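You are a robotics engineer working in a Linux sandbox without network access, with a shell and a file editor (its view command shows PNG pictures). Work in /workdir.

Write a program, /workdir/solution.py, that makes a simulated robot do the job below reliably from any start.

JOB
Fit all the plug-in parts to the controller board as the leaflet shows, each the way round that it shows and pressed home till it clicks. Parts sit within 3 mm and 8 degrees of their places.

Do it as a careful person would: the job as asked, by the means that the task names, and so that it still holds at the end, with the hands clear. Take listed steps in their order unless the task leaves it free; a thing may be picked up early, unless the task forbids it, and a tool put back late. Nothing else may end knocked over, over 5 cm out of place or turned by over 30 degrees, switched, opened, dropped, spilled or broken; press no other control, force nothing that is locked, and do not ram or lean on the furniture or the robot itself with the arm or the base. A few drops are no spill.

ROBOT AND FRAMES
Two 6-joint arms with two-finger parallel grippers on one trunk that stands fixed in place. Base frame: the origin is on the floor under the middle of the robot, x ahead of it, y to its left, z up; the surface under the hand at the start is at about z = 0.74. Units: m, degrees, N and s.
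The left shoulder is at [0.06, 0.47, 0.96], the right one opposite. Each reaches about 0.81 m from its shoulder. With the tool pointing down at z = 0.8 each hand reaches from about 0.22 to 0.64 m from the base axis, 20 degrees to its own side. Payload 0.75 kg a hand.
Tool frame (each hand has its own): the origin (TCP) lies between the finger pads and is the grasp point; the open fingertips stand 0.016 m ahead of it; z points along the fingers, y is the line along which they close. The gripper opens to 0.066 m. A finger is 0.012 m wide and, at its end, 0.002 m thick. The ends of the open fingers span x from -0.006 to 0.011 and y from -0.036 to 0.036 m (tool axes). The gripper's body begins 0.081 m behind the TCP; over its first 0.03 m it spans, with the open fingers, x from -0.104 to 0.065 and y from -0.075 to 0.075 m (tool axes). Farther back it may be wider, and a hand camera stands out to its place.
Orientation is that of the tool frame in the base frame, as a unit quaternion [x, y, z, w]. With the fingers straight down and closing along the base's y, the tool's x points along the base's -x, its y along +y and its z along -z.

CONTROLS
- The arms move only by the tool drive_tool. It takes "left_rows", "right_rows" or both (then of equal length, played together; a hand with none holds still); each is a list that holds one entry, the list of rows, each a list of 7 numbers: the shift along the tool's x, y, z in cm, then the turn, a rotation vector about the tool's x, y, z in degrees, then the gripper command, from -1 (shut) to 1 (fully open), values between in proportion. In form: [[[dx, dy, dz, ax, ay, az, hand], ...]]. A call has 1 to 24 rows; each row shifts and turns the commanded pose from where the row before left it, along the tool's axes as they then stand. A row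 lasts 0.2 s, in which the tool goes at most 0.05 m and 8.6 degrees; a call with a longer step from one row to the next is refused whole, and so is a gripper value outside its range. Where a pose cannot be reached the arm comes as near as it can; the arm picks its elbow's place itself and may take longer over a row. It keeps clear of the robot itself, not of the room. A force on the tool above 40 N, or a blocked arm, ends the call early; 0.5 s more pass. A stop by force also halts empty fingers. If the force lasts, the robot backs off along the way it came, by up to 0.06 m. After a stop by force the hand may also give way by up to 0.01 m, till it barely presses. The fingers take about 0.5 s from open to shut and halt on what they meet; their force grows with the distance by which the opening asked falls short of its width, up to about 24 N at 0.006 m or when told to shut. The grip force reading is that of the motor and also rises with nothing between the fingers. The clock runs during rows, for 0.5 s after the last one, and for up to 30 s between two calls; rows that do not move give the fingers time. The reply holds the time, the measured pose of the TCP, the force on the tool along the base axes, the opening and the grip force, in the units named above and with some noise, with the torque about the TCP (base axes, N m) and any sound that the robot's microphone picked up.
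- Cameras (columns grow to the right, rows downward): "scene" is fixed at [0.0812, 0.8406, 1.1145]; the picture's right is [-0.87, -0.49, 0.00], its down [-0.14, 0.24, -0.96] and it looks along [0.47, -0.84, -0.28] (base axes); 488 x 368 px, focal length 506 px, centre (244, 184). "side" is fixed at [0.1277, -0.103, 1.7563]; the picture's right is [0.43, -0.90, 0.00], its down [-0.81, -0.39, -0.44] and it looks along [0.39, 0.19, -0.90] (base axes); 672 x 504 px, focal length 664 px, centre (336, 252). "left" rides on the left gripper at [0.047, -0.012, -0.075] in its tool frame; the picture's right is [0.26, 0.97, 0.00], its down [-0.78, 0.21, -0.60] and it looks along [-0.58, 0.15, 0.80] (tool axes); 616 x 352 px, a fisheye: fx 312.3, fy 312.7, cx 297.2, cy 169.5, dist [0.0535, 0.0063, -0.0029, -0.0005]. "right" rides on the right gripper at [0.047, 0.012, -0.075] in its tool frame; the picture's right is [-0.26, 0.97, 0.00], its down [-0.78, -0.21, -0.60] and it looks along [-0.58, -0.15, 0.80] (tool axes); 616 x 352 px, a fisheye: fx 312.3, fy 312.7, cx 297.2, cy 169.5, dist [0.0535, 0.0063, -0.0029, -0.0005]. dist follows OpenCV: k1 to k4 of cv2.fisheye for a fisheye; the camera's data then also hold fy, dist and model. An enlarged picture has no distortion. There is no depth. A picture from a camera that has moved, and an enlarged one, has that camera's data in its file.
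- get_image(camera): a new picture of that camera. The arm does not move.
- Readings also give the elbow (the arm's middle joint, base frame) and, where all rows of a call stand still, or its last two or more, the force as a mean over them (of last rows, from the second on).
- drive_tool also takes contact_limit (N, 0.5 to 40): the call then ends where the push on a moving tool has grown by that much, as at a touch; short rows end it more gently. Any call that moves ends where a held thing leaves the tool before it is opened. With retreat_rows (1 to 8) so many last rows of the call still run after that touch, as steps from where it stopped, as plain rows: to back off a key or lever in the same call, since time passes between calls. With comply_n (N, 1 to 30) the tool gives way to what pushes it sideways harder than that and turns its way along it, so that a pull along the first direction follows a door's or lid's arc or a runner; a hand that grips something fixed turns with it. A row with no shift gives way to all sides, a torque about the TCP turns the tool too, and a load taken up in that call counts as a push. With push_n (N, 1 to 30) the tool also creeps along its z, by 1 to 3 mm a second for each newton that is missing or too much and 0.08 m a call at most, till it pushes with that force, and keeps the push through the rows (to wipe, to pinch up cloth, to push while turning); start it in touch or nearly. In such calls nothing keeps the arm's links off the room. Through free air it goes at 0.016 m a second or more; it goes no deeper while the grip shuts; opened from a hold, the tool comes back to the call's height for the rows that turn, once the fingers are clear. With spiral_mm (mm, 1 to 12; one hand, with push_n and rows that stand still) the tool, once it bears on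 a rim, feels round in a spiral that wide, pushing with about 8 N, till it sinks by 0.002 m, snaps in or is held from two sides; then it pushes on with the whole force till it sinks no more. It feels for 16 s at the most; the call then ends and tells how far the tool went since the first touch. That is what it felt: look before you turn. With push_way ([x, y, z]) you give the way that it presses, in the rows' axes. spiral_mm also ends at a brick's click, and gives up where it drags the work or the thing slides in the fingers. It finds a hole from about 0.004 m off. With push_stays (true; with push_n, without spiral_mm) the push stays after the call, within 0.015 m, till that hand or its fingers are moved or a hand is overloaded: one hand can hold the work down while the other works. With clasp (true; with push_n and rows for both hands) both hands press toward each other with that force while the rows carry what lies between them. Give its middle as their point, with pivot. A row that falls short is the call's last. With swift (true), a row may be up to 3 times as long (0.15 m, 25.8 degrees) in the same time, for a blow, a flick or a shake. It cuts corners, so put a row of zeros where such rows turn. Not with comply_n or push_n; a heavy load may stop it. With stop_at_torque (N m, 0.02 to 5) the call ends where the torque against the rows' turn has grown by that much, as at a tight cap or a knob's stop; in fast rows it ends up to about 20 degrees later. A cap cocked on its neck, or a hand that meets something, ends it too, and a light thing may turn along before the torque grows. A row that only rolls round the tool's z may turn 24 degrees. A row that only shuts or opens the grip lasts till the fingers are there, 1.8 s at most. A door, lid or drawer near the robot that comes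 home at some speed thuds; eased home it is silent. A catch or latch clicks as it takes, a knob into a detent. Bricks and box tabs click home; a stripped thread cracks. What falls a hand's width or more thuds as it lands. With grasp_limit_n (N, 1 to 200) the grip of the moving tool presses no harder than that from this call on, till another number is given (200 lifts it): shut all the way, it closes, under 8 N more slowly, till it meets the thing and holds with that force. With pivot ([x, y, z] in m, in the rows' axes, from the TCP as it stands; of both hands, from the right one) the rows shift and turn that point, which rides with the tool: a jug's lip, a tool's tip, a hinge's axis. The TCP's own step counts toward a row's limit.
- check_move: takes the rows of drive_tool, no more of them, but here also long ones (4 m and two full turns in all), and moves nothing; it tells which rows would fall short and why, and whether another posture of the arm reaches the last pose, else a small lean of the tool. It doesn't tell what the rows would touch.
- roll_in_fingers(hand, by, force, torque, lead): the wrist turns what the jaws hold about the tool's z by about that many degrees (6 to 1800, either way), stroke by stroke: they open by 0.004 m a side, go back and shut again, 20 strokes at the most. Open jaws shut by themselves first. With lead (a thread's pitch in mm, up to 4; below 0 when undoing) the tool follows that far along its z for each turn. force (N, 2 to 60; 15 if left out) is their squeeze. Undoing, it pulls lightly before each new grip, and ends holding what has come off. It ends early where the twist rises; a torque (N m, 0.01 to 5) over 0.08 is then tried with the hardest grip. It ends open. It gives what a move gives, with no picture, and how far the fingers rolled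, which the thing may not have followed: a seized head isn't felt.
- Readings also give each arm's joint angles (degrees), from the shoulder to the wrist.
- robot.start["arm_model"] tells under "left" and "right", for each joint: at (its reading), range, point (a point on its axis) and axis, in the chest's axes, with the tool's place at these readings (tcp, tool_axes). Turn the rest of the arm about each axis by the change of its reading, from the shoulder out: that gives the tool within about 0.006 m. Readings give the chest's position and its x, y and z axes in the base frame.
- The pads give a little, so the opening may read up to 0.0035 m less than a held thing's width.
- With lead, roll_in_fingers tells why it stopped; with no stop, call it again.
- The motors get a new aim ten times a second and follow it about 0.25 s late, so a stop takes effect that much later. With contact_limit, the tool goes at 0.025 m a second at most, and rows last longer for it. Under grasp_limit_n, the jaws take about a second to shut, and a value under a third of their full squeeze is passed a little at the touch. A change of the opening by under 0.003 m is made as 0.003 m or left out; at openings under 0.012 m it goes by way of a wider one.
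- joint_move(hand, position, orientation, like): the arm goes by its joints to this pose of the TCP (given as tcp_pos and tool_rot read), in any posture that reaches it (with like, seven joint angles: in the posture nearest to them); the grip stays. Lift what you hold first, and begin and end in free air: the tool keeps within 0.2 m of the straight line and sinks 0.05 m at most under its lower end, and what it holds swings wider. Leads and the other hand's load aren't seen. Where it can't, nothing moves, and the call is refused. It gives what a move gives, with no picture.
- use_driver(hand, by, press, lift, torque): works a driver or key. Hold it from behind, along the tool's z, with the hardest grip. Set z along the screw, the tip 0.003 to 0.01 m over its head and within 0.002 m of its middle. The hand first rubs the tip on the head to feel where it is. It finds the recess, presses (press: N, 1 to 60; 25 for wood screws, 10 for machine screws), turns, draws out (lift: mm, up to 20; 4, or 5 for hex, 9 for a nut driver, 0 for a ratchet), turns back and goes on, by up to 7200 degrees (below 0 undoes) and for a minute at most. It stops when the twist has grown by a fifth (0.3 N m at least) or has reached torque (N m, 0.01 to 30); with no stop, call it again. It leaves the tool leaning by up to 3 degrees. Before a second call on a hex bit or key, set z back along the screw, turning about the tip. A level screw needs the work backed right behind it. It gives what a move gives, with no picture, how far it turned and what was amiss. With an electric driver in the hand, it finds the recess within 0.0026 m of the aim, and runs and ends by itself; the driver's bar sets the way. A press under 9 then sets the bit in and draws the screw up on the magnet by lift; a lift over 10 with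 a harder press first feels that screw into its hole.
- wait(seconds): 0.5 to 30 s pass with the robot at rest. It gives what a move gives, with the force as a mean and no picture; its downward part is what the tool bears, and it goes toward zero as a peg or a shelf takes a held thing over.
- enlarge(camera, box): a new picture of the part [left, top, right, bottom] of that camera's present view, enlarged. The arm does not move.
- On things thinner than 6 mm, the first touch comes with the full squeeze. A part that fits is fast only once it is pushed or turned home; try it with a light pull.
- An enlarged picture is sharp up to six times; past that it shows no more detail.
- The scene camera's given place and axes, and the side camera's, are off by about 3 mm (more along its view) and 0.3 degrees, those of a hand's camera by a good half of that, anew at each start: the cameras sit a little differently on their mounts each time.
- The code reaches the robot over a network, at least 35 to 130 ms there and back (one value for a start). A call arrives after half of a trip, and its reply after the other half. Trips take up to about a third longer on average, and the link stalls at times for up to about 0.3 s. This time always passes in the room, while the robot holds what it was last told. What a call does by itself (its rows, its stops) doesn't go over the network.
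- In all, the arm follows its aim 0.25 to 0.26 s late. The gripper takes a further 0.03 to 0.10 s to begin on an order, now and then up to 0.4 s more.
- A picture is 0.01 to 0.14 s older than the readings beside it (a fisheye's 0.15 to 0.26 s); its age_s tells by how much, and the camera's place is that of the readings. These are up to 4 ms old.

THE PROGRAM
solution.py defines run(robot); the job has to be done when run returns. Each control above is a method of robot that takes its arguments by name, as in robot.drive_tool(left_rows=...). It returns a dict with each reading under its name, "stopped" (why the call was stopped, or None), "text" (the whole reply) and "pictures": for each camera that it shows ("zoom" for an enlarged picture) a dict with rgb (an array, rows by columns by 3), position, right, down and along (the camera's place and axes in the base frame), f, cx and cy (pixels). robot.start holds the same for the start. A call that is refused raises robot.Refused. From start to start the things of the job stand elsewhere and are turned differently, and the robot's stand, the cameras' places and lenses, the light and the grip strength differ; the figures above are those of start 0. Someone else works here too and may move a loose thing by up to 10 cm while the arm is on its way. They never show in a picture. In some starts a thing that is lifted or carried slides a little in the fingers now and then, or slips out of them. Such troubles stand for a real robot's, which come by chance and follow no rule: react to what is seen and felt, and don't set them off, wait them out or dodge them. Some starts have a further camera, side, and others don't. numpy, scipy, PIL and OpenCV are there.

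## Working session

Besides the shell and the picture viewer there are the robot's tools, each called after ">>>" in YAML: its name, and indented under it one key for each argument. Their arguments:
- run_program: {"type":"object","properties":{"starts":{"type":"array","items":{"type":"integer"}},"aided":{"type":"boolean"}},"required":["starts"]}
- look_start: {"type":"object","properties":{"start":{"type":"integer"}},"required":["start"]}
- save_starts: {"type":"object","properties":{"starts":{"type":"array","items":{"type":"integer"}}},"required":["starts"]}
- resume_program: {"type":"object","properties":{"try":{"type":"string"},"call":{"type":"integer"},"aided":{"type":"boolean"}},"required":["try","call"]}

Start 0 reads:
time: 0.0
left_tcp_pos: [0.3895, 0.2779, 1.0088]
left_tool_rot: [0.001, 1.0, 0.005, -0.009]
left_ft_force: [0.3, -0.1, -0.5]
left_torque: [0.02, -0.05, -0.02]
left_gripper_width: 0.066
left_finger_force: 0.0
left_joint angles: [30.3, 5.7, 0.0, 92.8, 0.0, 82.8, 30.1]
left_elbow: [0.137, 0.425, 1.2529]
right_tcp_pos: [0.3452, -0.0706, 1.0294]
right_tool_rot: [-0.004, 1.0, -0.01, -0.007]
right_ft_force: [0.2, -0.2, 0.5]
right_torque: [0.01, -0.01, -0.01]
right_gripper_width: 0.066
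right_finger_force: 0.1
right_joint angles: [54.5, 29.0, 0.0, 54.1, 0.0, 98.2, 54.0]
right_elbow: [0.1751, -0.3091, 1.193]
chest position: [0.0001, -0.0001, 0.96]
chest axes: [[1.0, 0.0, 0.0], [0.0, 1.0, 0.0], [0.0, 0.0, 1.0]]
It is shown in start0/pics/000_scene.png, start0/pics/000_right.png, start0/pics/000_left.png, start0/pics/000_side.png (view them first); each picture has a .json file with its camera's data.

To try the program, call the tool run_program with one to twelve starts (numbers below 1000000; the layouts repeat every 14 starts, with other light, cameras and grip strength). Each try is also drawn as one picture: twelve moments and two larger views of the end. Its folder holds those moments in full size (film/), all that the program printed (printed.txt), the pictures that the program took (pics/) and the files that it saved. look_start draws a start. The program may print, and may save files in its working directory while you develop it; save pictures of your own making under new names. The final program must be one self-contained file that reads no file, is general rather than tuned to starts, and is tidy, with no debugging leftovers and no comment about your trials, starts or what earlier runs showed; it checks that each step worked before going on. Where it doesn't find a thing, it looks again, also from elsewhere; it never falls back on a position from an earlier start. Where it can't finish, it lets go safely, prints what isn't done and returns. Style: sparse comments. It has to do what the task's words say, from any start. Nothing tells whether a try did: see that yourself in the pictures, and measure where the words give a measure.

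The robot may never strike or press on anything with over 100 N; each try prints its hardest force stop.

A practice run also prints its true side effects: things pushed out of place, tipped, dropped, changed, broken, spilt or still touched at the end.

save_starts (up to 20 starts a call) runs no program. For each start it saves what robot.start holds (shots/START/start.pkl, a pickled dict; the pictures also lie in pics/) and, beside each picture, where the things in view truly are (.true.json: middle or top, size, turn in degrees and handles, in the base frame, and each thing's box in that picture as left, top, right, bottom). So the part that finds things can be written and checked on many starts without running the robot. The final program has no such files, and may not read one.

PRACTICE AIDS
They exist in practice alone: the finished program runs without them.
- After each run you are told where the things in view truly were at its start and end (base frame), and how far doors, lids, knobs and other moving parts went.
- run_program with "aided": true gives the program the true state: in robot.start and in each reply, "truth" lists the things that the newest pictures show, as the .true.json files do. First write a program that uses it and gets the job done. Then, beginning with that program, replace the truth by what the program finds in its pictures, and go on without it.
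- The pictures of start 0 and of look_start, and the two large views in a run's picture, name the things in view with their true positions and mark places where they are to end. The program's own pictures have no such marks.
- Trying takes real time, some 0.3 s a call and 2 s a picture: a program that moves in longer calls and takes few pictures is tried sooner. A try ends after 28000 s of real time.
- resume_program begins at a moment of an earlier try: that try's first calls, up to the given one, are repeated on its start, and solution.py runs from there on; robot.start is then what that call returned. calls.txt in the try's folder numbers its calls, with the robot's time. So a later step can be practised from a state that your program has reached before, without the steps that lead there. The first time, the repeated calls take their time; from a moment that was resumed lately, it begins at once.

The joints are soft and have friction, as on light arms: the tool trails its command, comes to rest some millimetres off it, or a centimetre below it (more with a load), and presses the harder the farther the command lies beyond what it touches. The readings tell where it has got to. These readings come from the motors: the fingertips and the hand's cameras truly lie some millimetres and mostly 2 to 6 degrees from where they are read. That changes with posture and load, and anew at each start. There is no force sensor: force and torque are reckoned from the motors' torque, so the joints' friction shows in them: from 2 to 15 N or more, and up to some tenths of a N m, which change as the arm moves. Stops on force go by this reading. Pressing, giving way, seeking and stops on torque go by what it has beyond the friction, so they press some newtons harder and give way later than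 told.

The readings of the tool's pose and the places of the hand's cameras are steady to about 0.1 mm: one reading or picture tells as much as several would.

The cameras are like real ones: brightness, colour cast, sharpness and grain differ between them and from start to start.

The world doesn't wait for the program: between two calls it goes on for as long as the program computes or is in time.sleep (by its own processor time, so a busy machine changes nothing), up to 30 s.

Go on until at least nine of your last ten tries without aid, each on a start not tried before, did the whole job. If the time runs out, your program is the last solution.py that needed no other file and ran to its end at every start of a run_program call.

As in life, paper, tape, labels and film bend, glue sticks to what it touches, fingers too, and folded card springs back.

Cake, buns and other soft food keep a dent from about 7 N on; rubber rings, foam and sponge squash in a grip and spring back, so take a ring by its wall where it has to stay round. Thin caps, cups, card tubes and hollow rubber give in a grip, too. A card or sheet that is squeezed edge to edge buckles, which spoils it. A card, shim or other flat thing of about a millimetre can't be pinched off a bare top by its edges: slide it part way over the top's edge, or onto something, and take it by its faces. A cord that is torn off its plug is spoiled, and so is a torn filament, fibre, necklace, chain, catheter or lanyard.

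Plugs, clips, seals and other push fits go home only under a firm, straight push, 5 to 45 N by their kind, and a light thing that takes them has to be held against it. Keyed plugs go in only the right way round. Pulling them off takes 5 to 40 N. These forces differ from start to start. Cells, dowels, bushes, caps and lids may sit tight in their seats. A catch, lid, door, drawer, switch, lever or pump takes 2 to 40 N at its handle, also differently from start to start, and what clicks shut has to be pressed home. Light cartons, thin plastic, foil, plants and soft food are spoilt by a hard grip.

```bash
cd /workdir; ls -laR . | head -50; for f in start0/pics/*.json; do echo $f; cat $f; echo; done; nproc; free -g; python3 -V; pip list 2>/dev/null
```

```text
.:
total 16
drwxr-xr-x  4 agent agent 4096 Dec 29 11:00 .
drwxr-xr-x 22 root  root  4096 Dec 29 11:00 ..
drwxr-xr-x  2 agent agent 4096 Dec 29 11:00 pics
drwxr-xr-x  3 agent agent 4096 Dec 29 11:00 start0

./pics:
total 8
drwxr-xr-x 2 agent agent 4096 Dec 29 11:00 .
drwxr-xr-x 4 agent agent 4096 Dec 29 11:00 ..

./start0:
total 12
drwxr-xr-x 3 agent agent 4096 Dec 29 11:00 .
drwxr-xr-x 4 agent agent 4096 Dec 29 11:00 ..
drwxr-xr-x 2 agent agent 4096 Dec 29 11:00 pics

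./start0/pics:
total 1552
drwxr-xr-x 2 agent agent   4096 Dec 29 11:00 .
drwxr-xr-x 3 agent agent   4096 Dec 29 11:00 ..
-rw-r--r-- 1 agent agent    274 Jan  1  1970 000_left.json
-rw-r--r-- 1 agent agent 334346 Jan  1  1970 000_left.png
-rw-r--r-- 1 agent agent    274 Jan  1  1970 000_right.json
-rw-r--r-- 1 agent agent 296259 Jan  1  1970 000_right.png
-rw-r--r-- 1 agent agent    198 Jan  1  1970 000_scene.json
-rw-r--r-- 1 agent agent 325876 Jan  1  1970 000_scene.png
-rw-r--r-- 1 agent agent    198 Jan  1  1970 000_side.json
-rw-r--r-- 1 agent agent 602007 Jan  1  1970 000_side.png
start0/pics/000_left.json
{"position": [0.3438, 0.2646, 1.0848], "right": [-0.2554, 0.9668, 0.015], "down": [0.7862, 0.1986, 0.5852], "along": [0.5628, 0.1613, -0.8107], "f": 312.3, "cx": 297.2, "cy": 169.5, "fy": 312.7, "dist": [0.0535, 0.0063, -0.0029, -0.0005], "model": "fisheye", "age_s": 0.244}
start0/pics/000_right.json
{"position": [0.2992, -0.057, 1.1042], "right": [0.2483, 0.9684, -0.021], "down": [0.7854, -0.1886, 0.5897], "along": [0.567, -0.163, -0.8074], "f": 312.3, "cx": 297.2, "cy": 169.5, "fy": 312.7, "dist": [0.0535, 0.0063, -0.0029, -0.0005], "model": "fisheye", "age_s": 0.226}
start0/pics/000_scene.json
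{"position": [0.0812, 0.8406, 1.1145], "right": [-0.8726, -0.4884, 0.0], "down": [-0.1353, 0.2417, -0.9609], "along": [0.4693, -0.8385, -0.277], "f": 505.5, "cx": 244.0, "cy": 184.0, "age_s": 0.098}
start0/pics/000_side.json
{"position": [0.1277, -0.103, 1.7563], "right": [0.4335, -0.9011, 0.0], "down": [-0.8102, -0.3898, -0.4377], "along": [0.3944, 0.1898, -0.8991], "f": 664.3, "cx": 336.0, "cy": 252.0, "age_s": 0.123}
2
               total        used        free      shared  buff/cache   available
Mem:               3           0           3           0           0           3
Swap:              0           0           0
Python 3.13.15
```

View /workdir/start0/pics/000_scene.png

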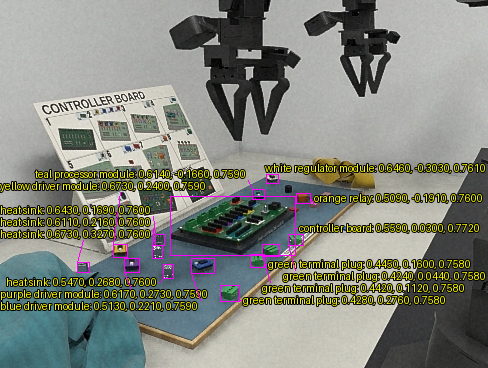

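View /workdir/start0/pics/000_right.png

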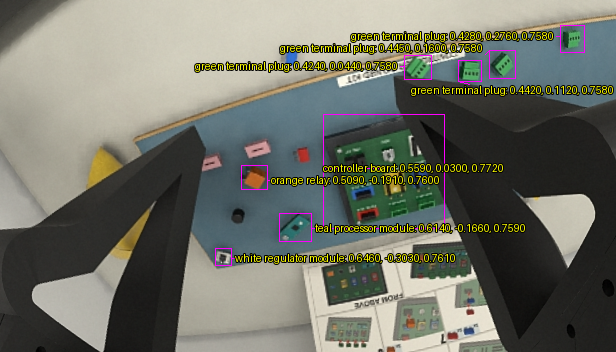

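View /workdir/start0/pics/000_left.png

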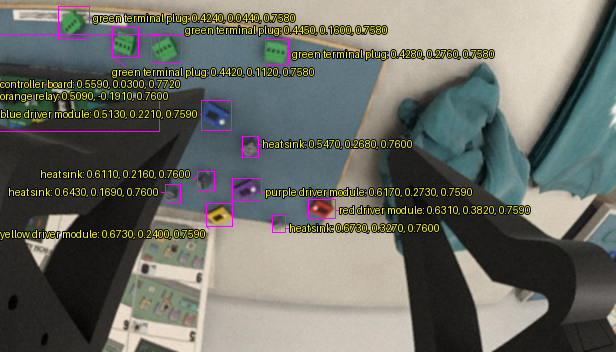

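View /workdir/start0/pics/000_side.png

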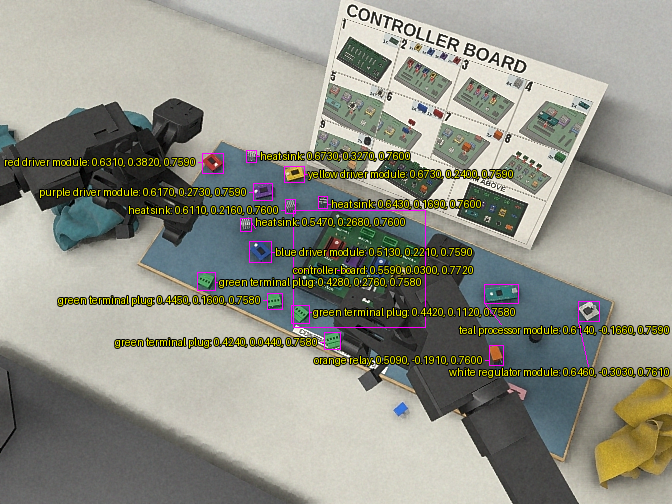

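>>> save_starts:
  starts: [0,1,2,3,4,5,6,7,8,9,10,11,12,13]

```text
shots/0: start.pkl, pics/000_scene.true.json, pics/000_right.true.json, pics/000_left.true.json, pics/000_side.true.json
shots/1: start.pkl, pics/000_scene.true.json, pics/000_right.true.json, pics/000_left.true.json, pics/000_side.true.json
shots/2: start.pkl, pics/000_scene.true.json, pics/000_right.true.json, pics/000_left.true.json, pics/000_side.true.json
shots/3: start.pkl, pics/000_scene.true.json, pics/000_right.true.json, pics/000_left.true.json, pics/000_side.true.json
shots/4: start.pkl, pics/000_scene.true.json, pics/000_right.true.json, pics/000_left.true.json, pics/000_side.true.json
shots/5: start.pkl, pics/000_scene.true.json, pics/000_right.true.json, pics/000_left.true.json, pics/000_side.true.json
shots/6: start.pkl, pics/000_scene.true.json, pics/000_right.true.json, pics/000_left.true.json, pics/000_side.true.json
shots/7: start.pkl, pics/000_scene.true.json, pics/000_right.true.json, pics/000_left.true.json, pics/000_side.true.json
shots/8: start.pkl, pics/000_scene.true.json, pics/000_right.true.json, pics/000_left.true.json, pics/000_side.true.json
shots/9: start.pkl, pics/000_scene.true.json, pics/000_right.true.json, pics/000_left.true.json, pics/000_side.true.json
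shots/10: start.pkl, pics/000_scene.true.json, pics/000_right.true.json, pics/000_left.true.json, pics/000_side.true.json
shots/11: start.pkl, pics/000_scene.true.json, pics/000_right.true.json, pics/000_left.true.json, pics/000_side.true.json
shots/12: start.pkl, pics/000_scene.true.json, pics/000_right.true.json, pics/000_left.true.json, pics/000_side.true.json
shots/13: start.pkl, pics/000_scene.true.json, pics/000_right.true.json, pics/000_left.true.json, pics/000_side.true.json
```

```bash
cd /workdir; for c in side scene left right; do echo $c; cat shots/0/pics/000_$c.true.json; echo; done; python3 -c "
import pickle
s=pickle.load(open('shots/0/start.pkl','rb'))
for k,v in s.items():
    if k=='pictures':
        for c,p in v.items(): print(c,{a:(b if a!='rgb' else b.shape) for a,b in p.items()})
    else: print(k,repr(v))
"
```

```text
side
{"time_s": 0.0, "things": [{"name": "controller board", "centre": [0.559, 0.03, 0.772], "size": [0.23, 0.155, 0.041], "yaw": -90.0, "tilt": 0, "foot_top_z": [0.752, 0.793], "box": [293, 210, 425, 327]}, {"name": "red driver module", "centre": [0.631, 0.382, 0.759], "size": [0.023, 0.03, 0.014], "yaw": 159.0, "tilt": 0, "foot_top_z": [0.752, 0.766], "box": [202, 153, 223, 173]}, {"name": "heat sink", "centre": [0.547, 0.268, 0.76], "size": [0.014, 0.014, 0.017], "yaw": 129.0, "tilt": 0, "foot_top_z": [0.752, 0.769], "box": [240, 218, 251, 231]}, {"name": "green terminal plug", "centre": [0.445, 0.16, 0.758], "size": [0.022, 0.012, 0.021], "yaw": -56.0, "tilt": 90, "foot_top_z": [0.752, 0.764], "box": [267, 293, 282, 309]}, {"name": "purple driver module", "centre": [0.617, 0.273, 0.759], "size": [0.023, 0.03, 0.014], "yaw": 42.0, "tilt": 0, "foot_top_z": [0.752, 0.766], "box": [253, 183, 272, 200]}, {"name": "heat sink", "centre":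 [0.673, 0.327, 0.76], "size": [0.014, 0.014, 0.017], "yaw": 122.0, "tilt": 0, "foot_top_z": [0.752, 0.769], "box": [246, 150, 256, 162]}, {"name": "green terminal plug", "centre": [0.424, 0.044, 0.758], "size": [0.022, 0.012, 0.021], "yaw": 131.0, "tilt": 90, "foot_top_z": [0.752, 0.764], "box": [324, 332, 340, 349]}, {"name": "blue driver module", "centre": [0.513, 0.221, 0.759], "size": [0.023, 0.03, 0.014], "yaw": -23.0, "tilt": 0, "foot_top_z": [0.752, 0.766], "box": [249, 241, 271, 262]}, {"name": "heat sink", "centre": [0.611, 0.216, 0.76], "size": [0.014, 0.014, 0.017], "yaw": 135.0, "tilt": 0, "foot_top_z": [0.752, 0.769], "box": [285, 199, 295, 213]}, {"name": "green terminal plug", "centre": [0.442, 0.112, 0.758], "size": [0.022, 0.012, 0.021], "yaw": 76.0, "tilt": 90, "foot_top_z": [0.752, 0.764], "box": [291, 305, 309, 323]}, {"name": "yellow driver module", "centre": [0.673, 0.24, 0.759], "size": [0.023, 0.03, 0.014], "yaw": 44.0, "tilt": 0, "foot_top_z": [0.752, 0.766], "box": [284, 166, 304, 182]}, {"name": "heat sink", "centre": [0.643, 0.169, 0.76], "size": [0.014, 0.014, 0.017], "yaw": -150.0, "tilt": 0, "foot_top_z": [0.752, 0.769], "box": [318, 196, 327, 208]}, {"name": "green terminal plug", "centre": [0.428, 0.276, 0.758], "size": [0.022, 0.012, 0.021], "yaw": -90.0, "tilt": 90, "foot_top_z": [0.752, 0.764], "box": [197, 272, 215, 290]}, {"name": "teal processor module", "centre": [0.614, -0.166, 0.759], "size": [0.051, 0.023, 0.014], "yaw": 124.0, "tilt": 0, "foot_top_z": [0.752, 0.766], "box": [484, 284, 518, 303]}, {"name": "white regulator module", "centre": [0.646, -0.303, 0.761], "size": [0.023, 0.025, 0.019], "yaw": -125.0, "tilt": 0, "foot_top_z": [0.752, 0.77], "box": [578, 301, 599, 321]}, {"name": "orange relay", "centre": [0.509, -0.191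, 0.76], "size": [0.022, 0.016, 0.029], "yaw": 132.0, "tilt": 90, "foot_top_z": [0.752, 0.768], "box": [489, 345, 503, 365]}]}
scene
{"time_s": 0.0, "things": [{"name": "controller board", "centre": [0.559, 0.03, 0.772], "size": [0.23, 0.155, 0.041], "yaw": -90.0, "tilt": 0, "foot_top_z": [0.752, 0.793], "box": [170, 196, 295, 255]}, {"name": "red driver module", "centre": [0.631, 0.382, 0.759], "size": [0.023, 0.03, 0.014], "yaw": 159.0, "tilt": 0, "foot_top_z": [0.752, 0.766]}, {"name": "heat sink", "centre": [0.547, 0.268, 0.76], "size": [0.014, 0.014, 0.017], "yaw": 129.0, "tilt": 0, "foot_top_z": [0.752, 0.769], "box": [163, 264, 173, 278]}, {"name": "green terminal plug", "centre": [0.445, 0.16, 0.758], "size": [0.022, 0.012, 0.021], "yaw": -56.0, "tilt": 90, "foot_top_z": [0.752, 0.764], "box": [250, 254, 264, 267]}, {"name": "purple driver module", "centre": [0.617, 0.273, 0.759], "size": [0.023, 0.03, 0.014], "yaw": 42.0, "tilt": 0, "foot_top_z": [0.752, 0.766], "box": [124, 258, 139, 272]}, {"name": "heat sink", "centre": [0.673, 0.327, 0.76], "size": [0.014, 0.014, 0.017], "yaw": 122.0, "tilt": 0, "foot_top_z": [0.752, 0.769], "box": [77, 262, 89, 272]}, {"name": "green terminal plug", "centre": [0.424, 0.044, 0.758], "size": [0.022, 0.012, 0.021], "yaw": 131.0, "tilt": 90, "foot_top_z": [0.752, 0.764], "box": [288, 234, 303, 245]}, {"name": "blue driver module", "centre": [0.513, 0.221, 0.759], "size": [0.023, 0.03, 0.014], "yaw": -23.0, "tilt": 0, "foot_top_z": [0.752, 0.766], "box": [191, 258, 214, 273]}, {"name": "heat sink", "centre": [0.611, 0.216, 0.76], "size": [0.014, 0.014, 0.017], "yaw": 135.0, "tilt": 0, "foot_top_z": [0.752, 0.769], "box": [152, 245, 162, 258]}, {"name": "green terminal plug", "centre": [0.442, 0.112, 0.758], "size": [0.022, 0.012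, 0.021], "yaw": 76.0, "tilt": 90, "foot_top_z": [0.752, 0.764], "box": [262, 244, 279, 256]}, {"name": "yellow driver module", "centre": [0.673, 0.24, 0.759], "size": [0.023, 0.03, 0.014], "yaw": 44.0, "tilt": 0, "foot_top_z": [0.752, 0.766], "box": [113, 244, 127, 257]}, {"name": "heat sink", "centre": [0.643, 0.169, 0.76], "size": [0.014, 0.014, 0.017], "yaw": -150.0, "tilt": 0, "foot_top_z": [0.752, 0.769], "box": [155, 234, 164, 245]}, {"name": "green terminal plug", "centre": [0.428, 0.276, 0.758], "size": [0.022, 0.012, 0.021], "yaw": -90.0, "tilt": 90, "foot_top_z": [0.752, 0.764], "box": [220, 285, 239, 301]}, {"name": "teal processor module", "centre": [0.614, -0.166, 0.759], "size": [0.051, 0.023, 0.014], "yaw": 124.0, "tilt": 0, "foot_top_z": [0.752, 0.766], "box": [252, 189, 264, 199]}, {"name": "white regulator module", "centre": [0.646, -0.303, 0.761], "size": [0.023, 0.025, 0.019], "yaw": -125.0, "tilt": 0, "foot_top_z": [0.752, 0.77], "box": [266, 174, 278, 183]}, {"name": "orange relay", "centre": [0.509, -0.191, 0.76], "size": [0.022, 0.016, 0.029], "yaw": 132.0, "tilt": 90, "foot_top_z": [0.752, 0.768], "box": [296, 193, 310, 203]}]}
left
{"time_s": 0.0, "things": [{"name": "controller board", "centre": [0.559, 0.03, 0.772], "size": [0.23, 0.155, 0.041], "yaw": -90.0, "tilt": 0, "foot_top_z": [0.752, 0.793], "box": [-12, 34, 159, 131]}, {"name": "red driver module", "centre": [0.631, 0.382, 0.759], "size": [0.023, 0.03, 0.014], "yaw": 159.0, "tilt": 0, "foot_top_z": [0.752, 0.766], "box": [308, 199, 335, 218]}, {"name": "heat sink", "centre": [0.547, 0.268, 0.76], "size": [0.014, 0.014, 0.017], "yaw": 129.0, "tilt": 0, "foot_top_z": [0.752, 0.769], "box": [242, 136, 258, 157]}, {"name": "green terminal plug", "centre": [0.445, 0.16, 0.758], "size": [0.022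, 0.012, 0.021], "yaw": -56.0, "tilt": 90, "foot_top_z": [0.752, 0.764], "box": [151, 35, 181, 63]}, {"name": "purple driver module", "centre": [0.617, 0.273, 0.759], "size": [0.023, 0.03, 0.014], "yaw": 42.0, "tilt": 0, "foot_top_z": [0.752, 0.766], "box": [232, 178, 261, 201]}, {"name": "heat sink", "centre": [0.673, 0.327, 0.76], "size": [0.014, 0.014, 0.017], "yaw": 122.0, "tilt": 0, "foot_top_z": [0.752, 0.769], "box": [272, 215, 285, 232]}, {"name": "green terminal plug", "centre": [0.424, 0.044, 0.758], "size": [0.022, 0.012, 0.021], "yaw": 131.0, "tilt": 90, "foot_top_z": [0.752, 0.764], "box": [58, 6, 89, 39]}, {"name": "blue driver module", "centre": [0.513, 0.221, 0.759], "size": [0.023, 0.03, 0.014], "yaw": -23.0, "tilt": 0, "foot_top_z": [0.752, 0.766], "box": [201, 100, 231, 130]}, {"name": "heat sink", "centre": [0.611, 0.216, 0.76], "size": [0.014, 0.014, 0.017], "yaw": 135.0, "tilt": 0, "foot_top_z": [0.752, 0.769], "box": [197, 171, 214, 190]}, {"name": "green terminal plug", "centre": [0.442, 0.112, 0.758], "size": [0.022, 0.012, 0.021], "yaw": 76.0, "tilt": 90, "foot_top_z": [0.752, 0.764], "box": [112, 27, 138, 57]}, {"name": "yellow driver module", "centre": [0.673, 0.24, 0.759], "size": [0.023, 0.03, 0.014], "yaw": 44.0, "tilt": 0, "foot_top_z": [0.752, 0.766], "box": [206, 203, 232, 226]}, {"name": "heat sink", "centre": [0.643, 0.169, 0.76], "size": [0.014, 0.014, 0.017], "yaw": -150.0, "tilt": 0, "foot_top_z": [0.752, 0.769], "box": [165, 184, 180, 202]}, {"name": "green terminal plug", "centre": [0.428, 0.276, 0.758], "size": [0.022, 0.012, 0.021], "yaw": -90.0, "tilt": 90, "foot_top_z": [0.752, 0.764], "box": [265, 39, 288, 64]}, {"name": "teal processor module", "centre": [0.614, -0.166, 0.759], "size": [0.051, 0.023, 0.014], "yaw": 124.0, "tilt":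 0, "foot_top_z": [0.752, 0.766]}, {"name": "white regulator module", "centre": [0.646, -0.303, 0.761], "size": [0.023, 0.025, 0.019], "yaw": -125.0, "tilt": 0, "foot_top_z": [0.752, 0.77]}, {"name": "orange relay", "centre": [0.509, -0.191, 0.76], "size": [0.022, 0.016, 0.029], "yaw": 132.0, "tilt": 90, "foot_top_z": [0.752, 0.768], "box": [-60, 62, -34, 95]}]}
right
{"time_s": 0.0, "things": [{"name": "controller board", "centre": [0.559, 0.03, 0.772], "size": [0.23, 0.155, 0.041], "yaw": -90.0, "tilt": 0, "foot_top_z": [0.752, 0.793], "box": [323, 114, 444, 228]}, {"name": "red driver module", "centre": [0.631, 0.382, 0.759], "size": [0.023, 0.03, 0.014], "yaw": 159.0, "tilt": 0, "foot_top_z": [0.752, 0.766]}, {"name": "heat sink", "centre": [0.547, 0.268, 0.76], "size": [0.014, 0.014, 0.017], "yaw": 129.0, "tilt": 0, "foot_top_z": [0.752, 0.769]}, {"name": "green terminal plug", "centre": [0.445, 0.16, 0.758], "size": [0.022, 0.012, 0.021], "yaw": -56.0, "tilt": 90, "foot_top_z": [0.752, 0.764], "box": [489, 50, 515, 78]}, {"name": "purple driver module", "centre": [0.617, 0.273, 0.759], "size": [0.023, 0.03, 0.014], "yaw": 42.0, "tilt": 0, "foot_top_z": [0.752, 0.766]}, {"name": "heat sink", "centre": [0.673, 0.327, 0.76], "size": [0.014, 0.014, 0.017], "yaw": 122.0, "tilt": 0, "foot_top_z": [0.752, 0.769]}, {"name": "green terminal plug", "centre": [0.424, 0.044, 0.758], "size": [0.022, 0.012, 0.021], "yaw": 131.0, "tilt": 90, "foot_top_z": [0.752, 0.764], "box": [404, 55, 431, 79]}, {"name": "blue driver module", "centre": [0.513, 0.221, 0.759], "size": [0.023, 0.03, 0.014], "yaw": -23.0, "tilt": 0, "foot_top_z": [0.752, 0.766]}, {"name": "heat sink", "centre": [0.611, 0.216, 0.76], "size": [0.014, 0.014, 0.017], "yaw": 135.0, "tilt": 0, "foot_top_z": [0.752, 0.769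]}, {"name": "green terminal plug", "centre": [0.442, 0.112, 0.758], "size": [0.022, 0.012, 0.021], "yaw": 76.0, "tilt": 90, "foot_top_z": [0.752, 0.764], "box": [458, 60, 481, 81]}, {"name": "yellow driver module", "centre": [0.673, 0.24, 0.759], "size": [0.023, 0.03, 0.014], "yaw": 44.0, "tilt": 0, "foot_top_z": [0.752, 0.766]}, {"name": "heat sink", "centre": [0.643, 0.169, 0.76], "size": [0.014, 0.014, 0.017], "yaw": -150.0, "tilt": 0, "foot_top_z": [0.752, 0.769]}, {"name": "green terminal plug", "centre": [0.428, 0.276, 0.758], "size": [0.022, 0.012, 0.021], "yaw": -90.0, "tilt": 90, "foot_top_z": [0.752, 0.764], "box": [560, 25, 584, 52]}, {"name": "teal processor module", "centre": [0.614, -0.166, 0.759], "size": [0.051, 0.023, 0.014], "yaw": 124.0, "tilt": 0, "foot_top_z": [0.752, 0.766], "box": [279, 213, 311, 241]}, {"name": "white regulator module", "centre": [0.646, -0.303, 0.761], "size": [0.023, 0.025, 0.019], "yaw": -125.0, "tilt": 0, "foot_top_z": [0.752, 0.77], "box": [215, 248, 231, 265]}, {"name": "orange relay", "centre": [0.509, -0.191, 0.76], "size": [0.022, 0.016, 0.029], "yaw": 132.0, "tilt": 90, "foot_top_z": [0.752, 0.768], "box": [241, 165, 267, 189]}]}
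stopped None
text 'time: 0.0\nleft_tcp_pos: [0.3895, 0.2779, 1.0088]\nleft_tool_rot: [0.001, 1.0, 0.005, -0.009]\nleft_ft_force: [0.3, -0.1, -0.5]\nleft_torque: [0.02, -0.05, -0.02]\nleft_gripper_width: 0.066\nleft_finger_force: 0.0\nleft_joint angles: [30.3, 5.7, 0.0, 92.8, 0.0, 82.8, 30.1]\nleft_elbow: [0.137, 0.425, 1.2529]\nright_tcp_pos: [0.3452, -0.0706, 1.0294]\nright_tool_rot: [-0.004, 1.0, -0.01, -0.007]\nright_ft_force: [0.2, -0.2, 0.5]\nright_torque: [0.01, -0.01, -0.01]\nright_gripper_width: 0.066\nright_finger_force: 0.1\nright_joint angles: [54.5, 29.0, 0.0, 54.1, 0.0, 98.2, 54.0]\nright_elbow: [0.1751, -0.3091, 1.193]\nchest position: [0.0001, -0.0001, 0.96]\nchest axes: [[1.0, 0.0, 0.0], [0.0, 1.0, 0.0], [0.0, 0.0, 1.0]]'
time 0.0
left_tcp_pos [0.3895, 0.2779, 1.0088]
left_tool_rot [0.001, 1.0, 0.005, -0.009]
left_ft_force [0.3, -0.1, -0.5]
left_torque [0.02, -0.05, -0.02]
left_gripper_width 0.066
left_finger_force 0.0
left_joint angles [30.3, 5.7, 0.0, 92.8, 0.0, 82.8, 30.1]
left_elbow [0.137, 0.425, 1.2529]
right_tcp_pos [0.3452, -0.0706, 1.0294]
right_tool_rot [-0.004, 1.0, -0.01, -0.007]
right_ft_force [0.2, -0.2, 0.5]
right_torque [0.01, -0.01, -0.01]
right_gripper_width 0.066
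right_finger_force 0.1
right_joint angles [54.5, 29.0, 0.0, 54.1, 0.0, 98.2, 54.0]
right_elbow [0.1751, -0.3091, 1.193]
chest position [0.0001, -0.0001, 0.96]
chest axes [[1.0, 0.0, 0.0], [0.0, 1.0, 0.0], [0.0, 0.0, 1.0]]
scene {'position': array([0.0812, 0.8406, 1.1145]), 'right': array([-0.8726, -0.4884,  0.    ]), 'down': array([-0.1353,  0.2417, -0.9609]), 'along': array([ 0.4693, -0.8385, -0.277 ]), 'f': 505.5, 'cx': 244.0, 'cy': 184.0, 'age_s': 0.098, 'rgb': (368, 488, 3)}
right {'position': array([ 0.2992, -0.057 ,  1.1042]), 'right': array([ 0.2483,  0.9684, -0.021 ]), 'down': array([ 0.7854, -0.1886,  0.5897]), 'along': array([ 0.567 , -0.163 , -0.8074]), 'f': 312.3, 'cx': 297.2, 'cy': 169.5, 'fy': 312.7, 'dist': array([ 0.0535,  0.0063, -0.0029, -0.0005]), 'model': 'fisheye', 'age_s': 0.226, 'rgb': (352, 616, 3)}
left {'position': array([0.3438, 0.2646, 1.0848]), 'right': array([-0.2554,  0.9668,  0.015 ]), 'down': array([0.7862, 0.1986, 0.5852]), 'along': array([ 0.5628,  0.1613, -0.8107]), 'f': 312.3, 'cx': 297.2, 'cy': 169.5, 'fy': 312.7, 'dist': array([ 0.0535,  0.0063, -0.0029, -0.0005]), 'model': 'fisheye', 'age_s': 0.244, 'rgb': (352, 616, 3)}
side {'position': array([ 0.1277, -0.103 ,  1.7563]), 'right': array([ 0.4335, -0.9011,  0.    ]), 'down': array([-0.8102, -0.3898, -0.4377]), 'along': array([ 0.3944,  0.1898, -0.8991]), 'f': 664.3, 'cx': 336.0, 'cy': 252.0, 'age_s': 0.123, 'rgb': (504, 672, 3)}
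arm_model {'left': {'at': [30.25, 5.66, 0.0, 92.78, -0.01, 82.75, 30.13], 'range': [[-175.0, 175.0], [-104.0, 70.0], [0.0, 0.0], [2.0, 178.0], [-175.0, 175.0], [-105.0, 126.0], [-175.0, 175.0]], 'point': [[0.06, 0.47, -0.048], [0.06, 0.47, 0.0], [0.06, 0.47, 0.0], [0.1368, 0.4252, 0.2927], [0.3076, 0.3256, 0.2633], [0.3931, 0.2757, 0.2486], [0.3912, 0.2768, 0.1439]], 'axis': [[0.0, 0.0, -1.0], [0.5038, 0.8638, 0.0], [0.0, 0.0, 0.0], [0.5038, 0.8638, 0.0], [-0.8544, 0.4984, 0.1468], [0.5039, 0.8638, 0.0002], [0.0178, -0.0107, 0.9998]], 'slides': [False, False, False, False, False, False, False], 'tcp': [0.3896, 0.2778, 0.0489], 'tool_axes': [[-0.9999, 0.0013, 0.0171], [0.0015, 0.9999, 0.0107], [-0.017, 0.0107, -0.9998]]}, 'right': {'at': [54.49, 29.01, 0.0, 54.13, 0.04, 98.19, 54.05], 'range': [[-175.0, 175.0], [-104.0, 70.0], [0.0, 0.0], [2.0, 178.0], [-175.0, 175.0], [-105.0, 126.0], [-175.0, 175.0]], 'point': [[0.06, -0.47, -0.0481], [0.06, -0.47, 0.0], [0.06, -0.47, 0.0], [0.1748, -0.3092, 0.2335], [0.2901, -0.1475, 0.2574], [0.3478, -0.0667, 0.2693], [0.3463, -0.0687, 0.1646]], 'axis': [[0.0, 0.0, 1.0], [-0.814, 0.5809, 0.0], [0.0, 0.0, 0.0], [-0.814, 0.5809, 0.0], [0.5767, 0.8082, 0.1194], [-0.814, 0.5808, 0.0006], [-0.014, -0.0186, -0.9997]], 'slides': [False, False, False, False, False, False, False], 'tcp': [0.3451, -0.0704, 0.0696], 'tool_axes': [[-0.9999, -0.0068, 0.0133], [-0.0071, 0.9998, -0.0185], [-0.0132, -0.0186, -0.9997]]}}
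```

View /workdir/shots/0/pics/000_side.png

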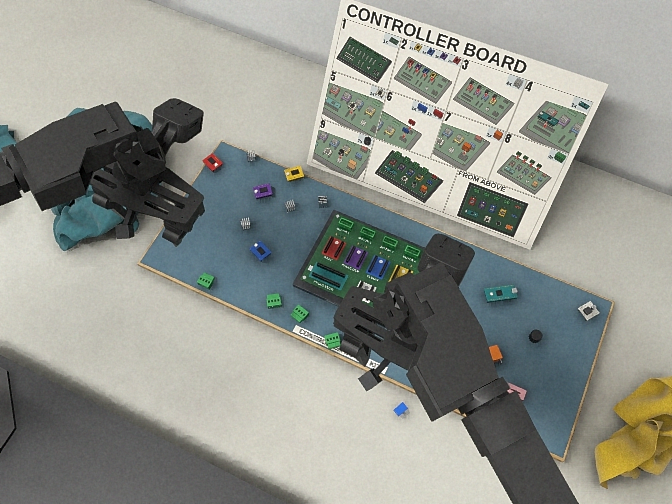

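```bash
cd /workdir; mkdir -p tmp; python3 -c "
from PIL import Image
import json
for k in range(0,14,4):
    W=Image.new('RGB',(672*2,504*2))
    for i in range(k,min(k+4,14)):
        W.paste(Image.open(f'shots/{i}/pics/000_side.png'),((i-k)%2*672,(i-k)//2*504))
    W.save(f'tmp/side{k}.png')
for i in range(14):
    t=json.load(open(f'shots/{i}/pics/000_side.true.json'))
    print(i)
    for x in t['things']: print('   ',x['name'],x['centre'],x['size'],x['yaw'],x['tilt'])
" | head -150
```

```text
0
    controller board [0.559, 0.03, 0.772] [0.23, 0.155, 0.041] -90.0 0
    red driver module [0.631, 0.382, 0.759] [0.023, 0.03, 0.014] 159.0 0
    heat sink [0.547, 0.268, 0.76] [0.014, 0.014, 0.017] 129.0 0
    green terminal plug [0.445, 0.16, 0.758] [0.022, 0.012, 0.021] -56.0 90
    purple driver module [0.617, 0.273, 0.759] [0.023, 0.03, 0.014] 42.0 0
    heat sink [0.673, 0.327, 0.76] [0.014, 0.014, 0.017] 122.0 0
    green terminal plug [0.424, 0.044, 0.758] [0.022, 0.012, 0.021] 131.0 90
    blue driver module [0.513, 0.221, 0.759] [0.023, 0.03, 0.014] -23.0 0
    heat sink [0.611, 0.216, 0.76] [0.014, 0.014, 0.017] 135.0 0
    green terminal plug [0.442, 0.112, 0.758] [0.022, 0.012, 0.021] 76.0 90
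    yellow driver module [0.673, 0.24, 0.759] [0.023, 0.03, 0.014] 44.0 0
    heat sink [0.643, 0.169, 0.76] [0.014, 0.014, 0.017] -150.0 0
    green terminal plug [0.428, 0.276, 0.758] [0.022, 0.012, 0.021] -90.0 90
    teal processor module [0.614, -0.166, 0.759] [0.051, 0.023, 0.014] 124.0 0
    white regulator module [0.646, -0.303, 0.761] [0.023, 0.025, 0.019] -125.0 0
    orange relay [0.509, -0.191, 0.76] [0.022, 0.016, 0.029] 132.0 90
1
    controller board [0.562, 0.027, 0.772] [0.23, 0.155, 0.041] -90.0 0
    red driver module [0.711, 0.335, 0.747] [0.023, 0.03, 0.014] -16.0 0
    heat sink [0.65, 0.408, 0.748] [0.014, 0.014, 0.017] -34.0 0
    green terminal plug [0.455, 0.256, 0.758] [0.022, 0.012, 0.021] -69.0 90
    purple driver module [0.517, 0.366, 0.759] [0.023, 0.03, 0.014] -84.0 0
    heat sink [0.529, 0.414, 0.747] [0.014, 0.014, 0.017] 78.0 90
    green terminal plug [0.436, 0.006, 0.758] [0.022, 0.012, 0.021] 4.0 90
    blue driver module [0.556, 0.249, 0.759] [0.023, 0.03, 0.014] 116.0 0
    heat sink [0.515, 0.228, 0.76] [0.014, 0.014, 0.017] 152.0 0
    green terminal plug [0.455, 0.337, 0.758] [0.022, 0.012, 0.021] -72.0 90
    yellow driver module [0.676, 0.226, 0.759] [0.023, 0.03, 0.014] 158.0 0
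    heat sink [0.596, 0.251, 0.76] [0.014, 0.014, 0.017] -119.0 0
    green terminal plug [0.376, 0.343, 0.746] [0.022, 0.012, 0.021] -98.0 90
    teal processor module [0.561, -0.16, 0.759] [0.051, 0.023, 0.014] -163.0 0
    white regulator module [0.63, -0.268, 0.761] [0.023, 0.025, 0.019] -88.0 0
    orange relay [0.669, -0.151, 0.76] [0.022, 0.016, 0.029] -5.0 90
2
    controller board [0.559, 0.03, 0.772] [0.23, 0.155, 0.041] -90.0 0
    red driver module [0.536, 0.391, 0.759] [0.023, 0.03, 0.014] 33.0 0
    heat sink [0.701, 0.425, 0.748] [0.014, 0.014, 0.017] 73.0 180
    green terminal plug [0.484, 0.172, 0.758] [0.022, 0.012, 0.021] -130.0 90
    purple driver module [0.573, 0.339, 0.759] [0.023, 0.03, 0.014] -144.0 0
    heat sink [0.683, 0.356, 0.76] [0.014, 0.014, 0.017] 47.0 0
    green terminal plug [0.421, 0.046, 0.758] [0.022, 0.012, 0.021] -1.0 90
    blue driver module [0.632, 0.245, 0.759] [0.023, 0.03, 0.014] -90.0 0
    heat sink [0.509, 0.253, 0.76] [0.014, 0.014, 0.017] -48.0 0
    green terminal plug [0.422, 0.371, 0.758] [0.022, 0.012, 0.021] 154.0 90
    yellow driver module [0.68, 0.097, 0.759] [0.023, 0.03, 0.014] -88.0 0
    heat sink [0.653, 0.209, 0.76] [0.014, 0.014, 0.017] -132.0 0
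    green terminal plug [0.426, 0.111, 0.758] [0.022, 0.012, 0.021] -74.0 90
    teal processor module [0.617, -0.141, 0.759] [0.051, 0.023, 0.014] 60.0 0
    white regulator module [0.594, -0.243, 0.761] [0.023, 0.025, 0.019] -59.0 0
    orange relay [0.68, -0.132, 0.76] [0.022, 0.016, 0.029] 105.0 90
3
    controller board [0.559, 0.03, 0.772] [0.23, 0.155, 0.041] -90.0 0
    red driver module [0.574, 0.295, 0.759] [0.023, 0.03, 0.014] 77.0 0
    heat sink [0.574, 0.399, 0.76] [0.014, 0.014, 0.017] -180.0 0
    green terminal plug [0.453, 0.348, 0.758] [0.022, 0.012, 0.021] 111.0 90
    purple driver module [0.645, 0.444, 0.747] [0.023, 0.03, 0.014] -70.0 177
    heat sink [0.672, 0.351, 0.76] [0.014, 0.014, 0.017] 96.0 0
    green terminal plug [0.453, 0.392, 0.758] [0.022, 0.012, 0.021] -176.0 90
    blue driver module [0.663, 0.246, 0.759] [0.023, 0.03, 0.014] -100.0 0
    heat sink [0.541, 0.169, 0.76] [0.014, 0.014, 0.017] 106.0 0
    green terminal plug [0.432, 0.298, 0.758] [0.022, 0.012, 0.021] -155.0 90
    yellow driver module [0.549, 0.227, 0.759] [0.023, 0.03, 0.014] -100.0 0
    heat sink [0.671, 0.21, 0.76] [0.014, 0.014, 0.017] 127.0 0
    green terminal plug [0.43, 0.149, 0.758] [0.022, 0.012, 0.021] -105.0 90
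    teal processor module [0.638, -0.133, 0.759] [0.051, 0.023, 0.014] -163.0 0
    white regulator module [0.512, -0.23, 0.761] [0.023, 0.025, 0.019] 84.0 0
    orange relay [0.511, -0.153, 0.76] [0.022, 0.016, 0.029] 129.0 90
4
    controller board [0.576, 0.007, 0.772] [0.23, 0.155, 0.041] -176.0 0
    red driver module [0.64, 0.38, 0.759] [0.023, 0.03, 0.014] 158.0 0
    heat sink [0.594, 0.297, 0.76] [0.014, 0.014, 0.017] 157.0 0
    green terminal plug [0.448, 0.317, 0.758] [0.022, 0.012, 0.021] 68.0 90
    purple driver module [0.52, 0.34, 0.759] [0.023, 0.03, 0.014] -111.0 0
    heat sink [0.546, 0.255, 0.76] [0.014, 0.014, 0.017] -127.0 0
    green terminal plug [0.438, 0.147, 0.758] [0.022, 0.012, 0.021] 21.0 90
    blue driver module [0.637, 0.22, 0.759] [0.023, 0.03, 0.014] 26.0 0
    heat sink [0.515, 0.232, 0.76] [0.014, 0.014, 0.017] 167.0 0
    green terminal plug [0.482, 0.18, 0.758] [0.022, 0.012, 0.021] 71.0 90
    yellow driver module [0.674, 0.149, 0.759] [0.023, 0.03, 0.014] -16.0 0
    heat sink [0.613, 0.174, 0.76] [0.014, 0.014, 0.017] -108.0 0
    green terminal plug [0.437, -0.122, 0.758] [0.022, 0.012, 0.021] -148.0 90
    teal processor module [0.605, -0.141, 0.759] [0.051, 0.023, 0.014] 18.0 0
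    white regulator module [0.52, -0.26, 0.761] [0.023, 0.025, 0.019] 121.0 0
    orange relay [0.526, -0.131, 0.76] [0.022, 0.016, 0.029] 158.0 90
5
    controller board [0.522, 0.015, 0.772] [0.23, 0.155, 0.041] 18.0 0
    red driver module [0.635, 0.303, 0.759] [0.023, 0.03, 0.014] 133.0 0
    heat sink [0.561, 0.414, 0.747] [0.014, 0.014, 0.017] -174.0 90
    green terminal plug [0.431, 0.16, 0.758] [0.022, 0.012, 0.021] 122.0 90
    purple driver module [0.533, 0.307, 0.759] [0.023, 0.03, 0.014] 165.0 0
    heat sink [0.572, 0.275, 0.76] [0.014, 0.014, 0.017] -54.0 0
    green terminal plug [0.477, 0.374, 0.758] [0.022, 0.012, 0.021] -8.0 90
    blue driver module [0.669, 0.208, 0.759] [0.023, 0.03, 0.014] -5.0 0
    heat sink [0.601, 0.164, 0.76] [0.014, 0.014, 0.017] -84.0 0
    green terminal plug [0.424, 0.339, 0.758] [0.022, 0.012, 0.021] -106.0 90
    yellow driver module [0.555, 0.181, 0.759] [0.023, 0.03, 0.014] -110.0 0
    heat sink [0.511, 0.192, 0.76] [0.014, 0.014, 0.017] 19.0 0
    green terminal plug [0.431, 0.197, 0.758] [0.022, 0.012, 0.021] 145.0 90
    teal processor module [0.671, -0.142, 0.759] [0.051, 0.023, 0.014] -39.0 0
    white regulator module [0.551, -0.268, 0.761] [0.023, 0.025, 0.019] 70.0 0
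    orange relay [0.554, -0.178, 0.76] [0.022, 0.016, 0.029] 92.0 90
6
    controller board [0.503, 0.009, 0.772] [0.23, 0.155, 0.041] 148.0 0
    red driver module [0.565, 0.285, 0.759] [0.023, 0.03, 0.014] -152.0 0
    heat sink [0.561, 0.385, 0.76] [0.014, 0.014, 0.017] 134.0 0
    green terminal plug [0.475, 0.186, 0.758] [0.022, 0.012, 0.021] -64.0 90
    purple driver module [0.625, 0.265, 0.759] [0.023, 0.03, 0.014] -104.0 0
    heat sink [0.668, 0.425, 0.747] [0.014, 0.014, 0.017] 105.0 90
    green terminal plug [0.44, 0.255, 0.758] [0.022, 0.012, 0.021] 68.0 90
    blue driver module [0.529, 0.179, 0.759] [0.023, 0.03, 0.014] -136.0 0
    heat sink [0.59, 0.181, 0.76] [0.014, 0.014, 0.017] 61.0 0
    green terminal plug [0.493, 0.33, 0.758] [0.022, 0.012, 0.021] -166.0 90
    yellow driver module [0.516, 0.228, 0.759] [0.023, 0.03, 0.014] -115.0 0
    heat sink [0.676, 0.254, 0.76] [0.014, 0.014, 0.017] -147.0 0
    green terminal plug [0.389, 0.363, 0.751] [0.022, 0.012, 0.021] 80.0 90
    teal processor module [0.671, -0.152, 0.759] [0.051, 0.023, 0.014] -177.0 0
    white regulator module [0.532, -0.21, 0.761] [0.023, 0.025, 0.019] 21.0 0
    orange relay [0.557, -0.152, 0.76] [0.022, 0.016, 0.029] 57.0 90
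7
    controller board [0.559, 0.03, 0.772] [0.23, 0.155, 0.041] -90.0 0
    red driver module [0.658, 0.39, 0.759] [0.023, 0.03, 0.014] 28.0 0
    heat sink [0.593, 0.383, 0.76] [0.014, 0.014, 0.017] -84.0 0
    green terminal plug [0.422, 0.42, 0.75] [0.022, 0.012, 0.021] -179.0 180
    purple driver module [0.518, 0.274, 0.759] [0.023, 0.03, 0.014] -160.0 0
    heat sink [0.545, 0.348, 0.76] [0.014, 0.014, 0.017] 107.0 0
    green terminal plug [0.45, 0.336, 0.758] [0.022, 0.012, 0.021] 109.0 90
    blue driver module [0.612, 0.253, 0.759] [0.023, 0.03, 0.014] 22.0 0
    heat sink [0.559, 0.218, 0.76] [0.014, 0.014, 0.017] -162.0 0
    green terminal plug [0.423, 0.281, 0.758] [0.022, 0.012, 0.021] -30.0 90
    yellow driver module [0.632, 0.19, 0.759] [0.023, 0.03, 0.014] -90.0 0
    heat sink [0.68, 0.141, 0.76] [0.014, 0.014, 0.017] -48.0 0
    green terminal plug [0.447, 0.045, 0.758] [0.022, 0.012, 0.021] -31.0 90
    teal processor module [0.621, -0.176, 0.759] [0.051, 0.023, 0.014] 83.0 0
    white regulator module [0.623, -0.376, 0.749] [0.023, 0.025, 0.019] 44.0 176
    orange relay [0.672, 0.108, 0.76] [0.022, 0.016, 0.029] -173.0 90
8
    controller board [0.537, 0.021, 0.772] [0.23, 0.155, 0.041] 133.0 0
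    red driver module [0.732, 0.37, 0.747] [0.023, 0.03, 0.014] -10.0 177
    heat sink [0.602, 0.295, 0.76] [0.014, 0.014, 0.017] -85.0 0
    green terminal plug [0.435, 0.315, 0.758] [0.022, 0.012, 0.021] -56.0 90
    purple driver module [0.705, 0.283, 0.751] [0.023, 0.03, 0.014] -5.0 83
    heat sink [0.603, 0.379, 0.76] [0.014, 0.014, 0.017] -92.0 0
    green terminal plug [0.393, 0.399, 0.746] [0.022, 0.012, 0.021] -141.0 90
    blue driver module [0.632, 0.245, 0.759] [0.023, 0.03, 0.014] -90.0 0
    heat sink [0.531, 0.247, 0.76] [0.014, 0.014, 0.017] -5.0 0
    green terminal plug [0.423, 0.208, 0.758] [0.022, 0.012, 0.021] 124.0 90
    yellow driver module [0.707, 0.218, 0.747] [0.023, 0.03, 0.014] -26.0 168
    heat sink [0.513, 0.215, 0.76] [0.014, 0.014, 0.017] 1.0 0
    green terminal plug [0.459, 0.389, 0.758] [0.022, 0.012, 0.021] 169.0 90
```

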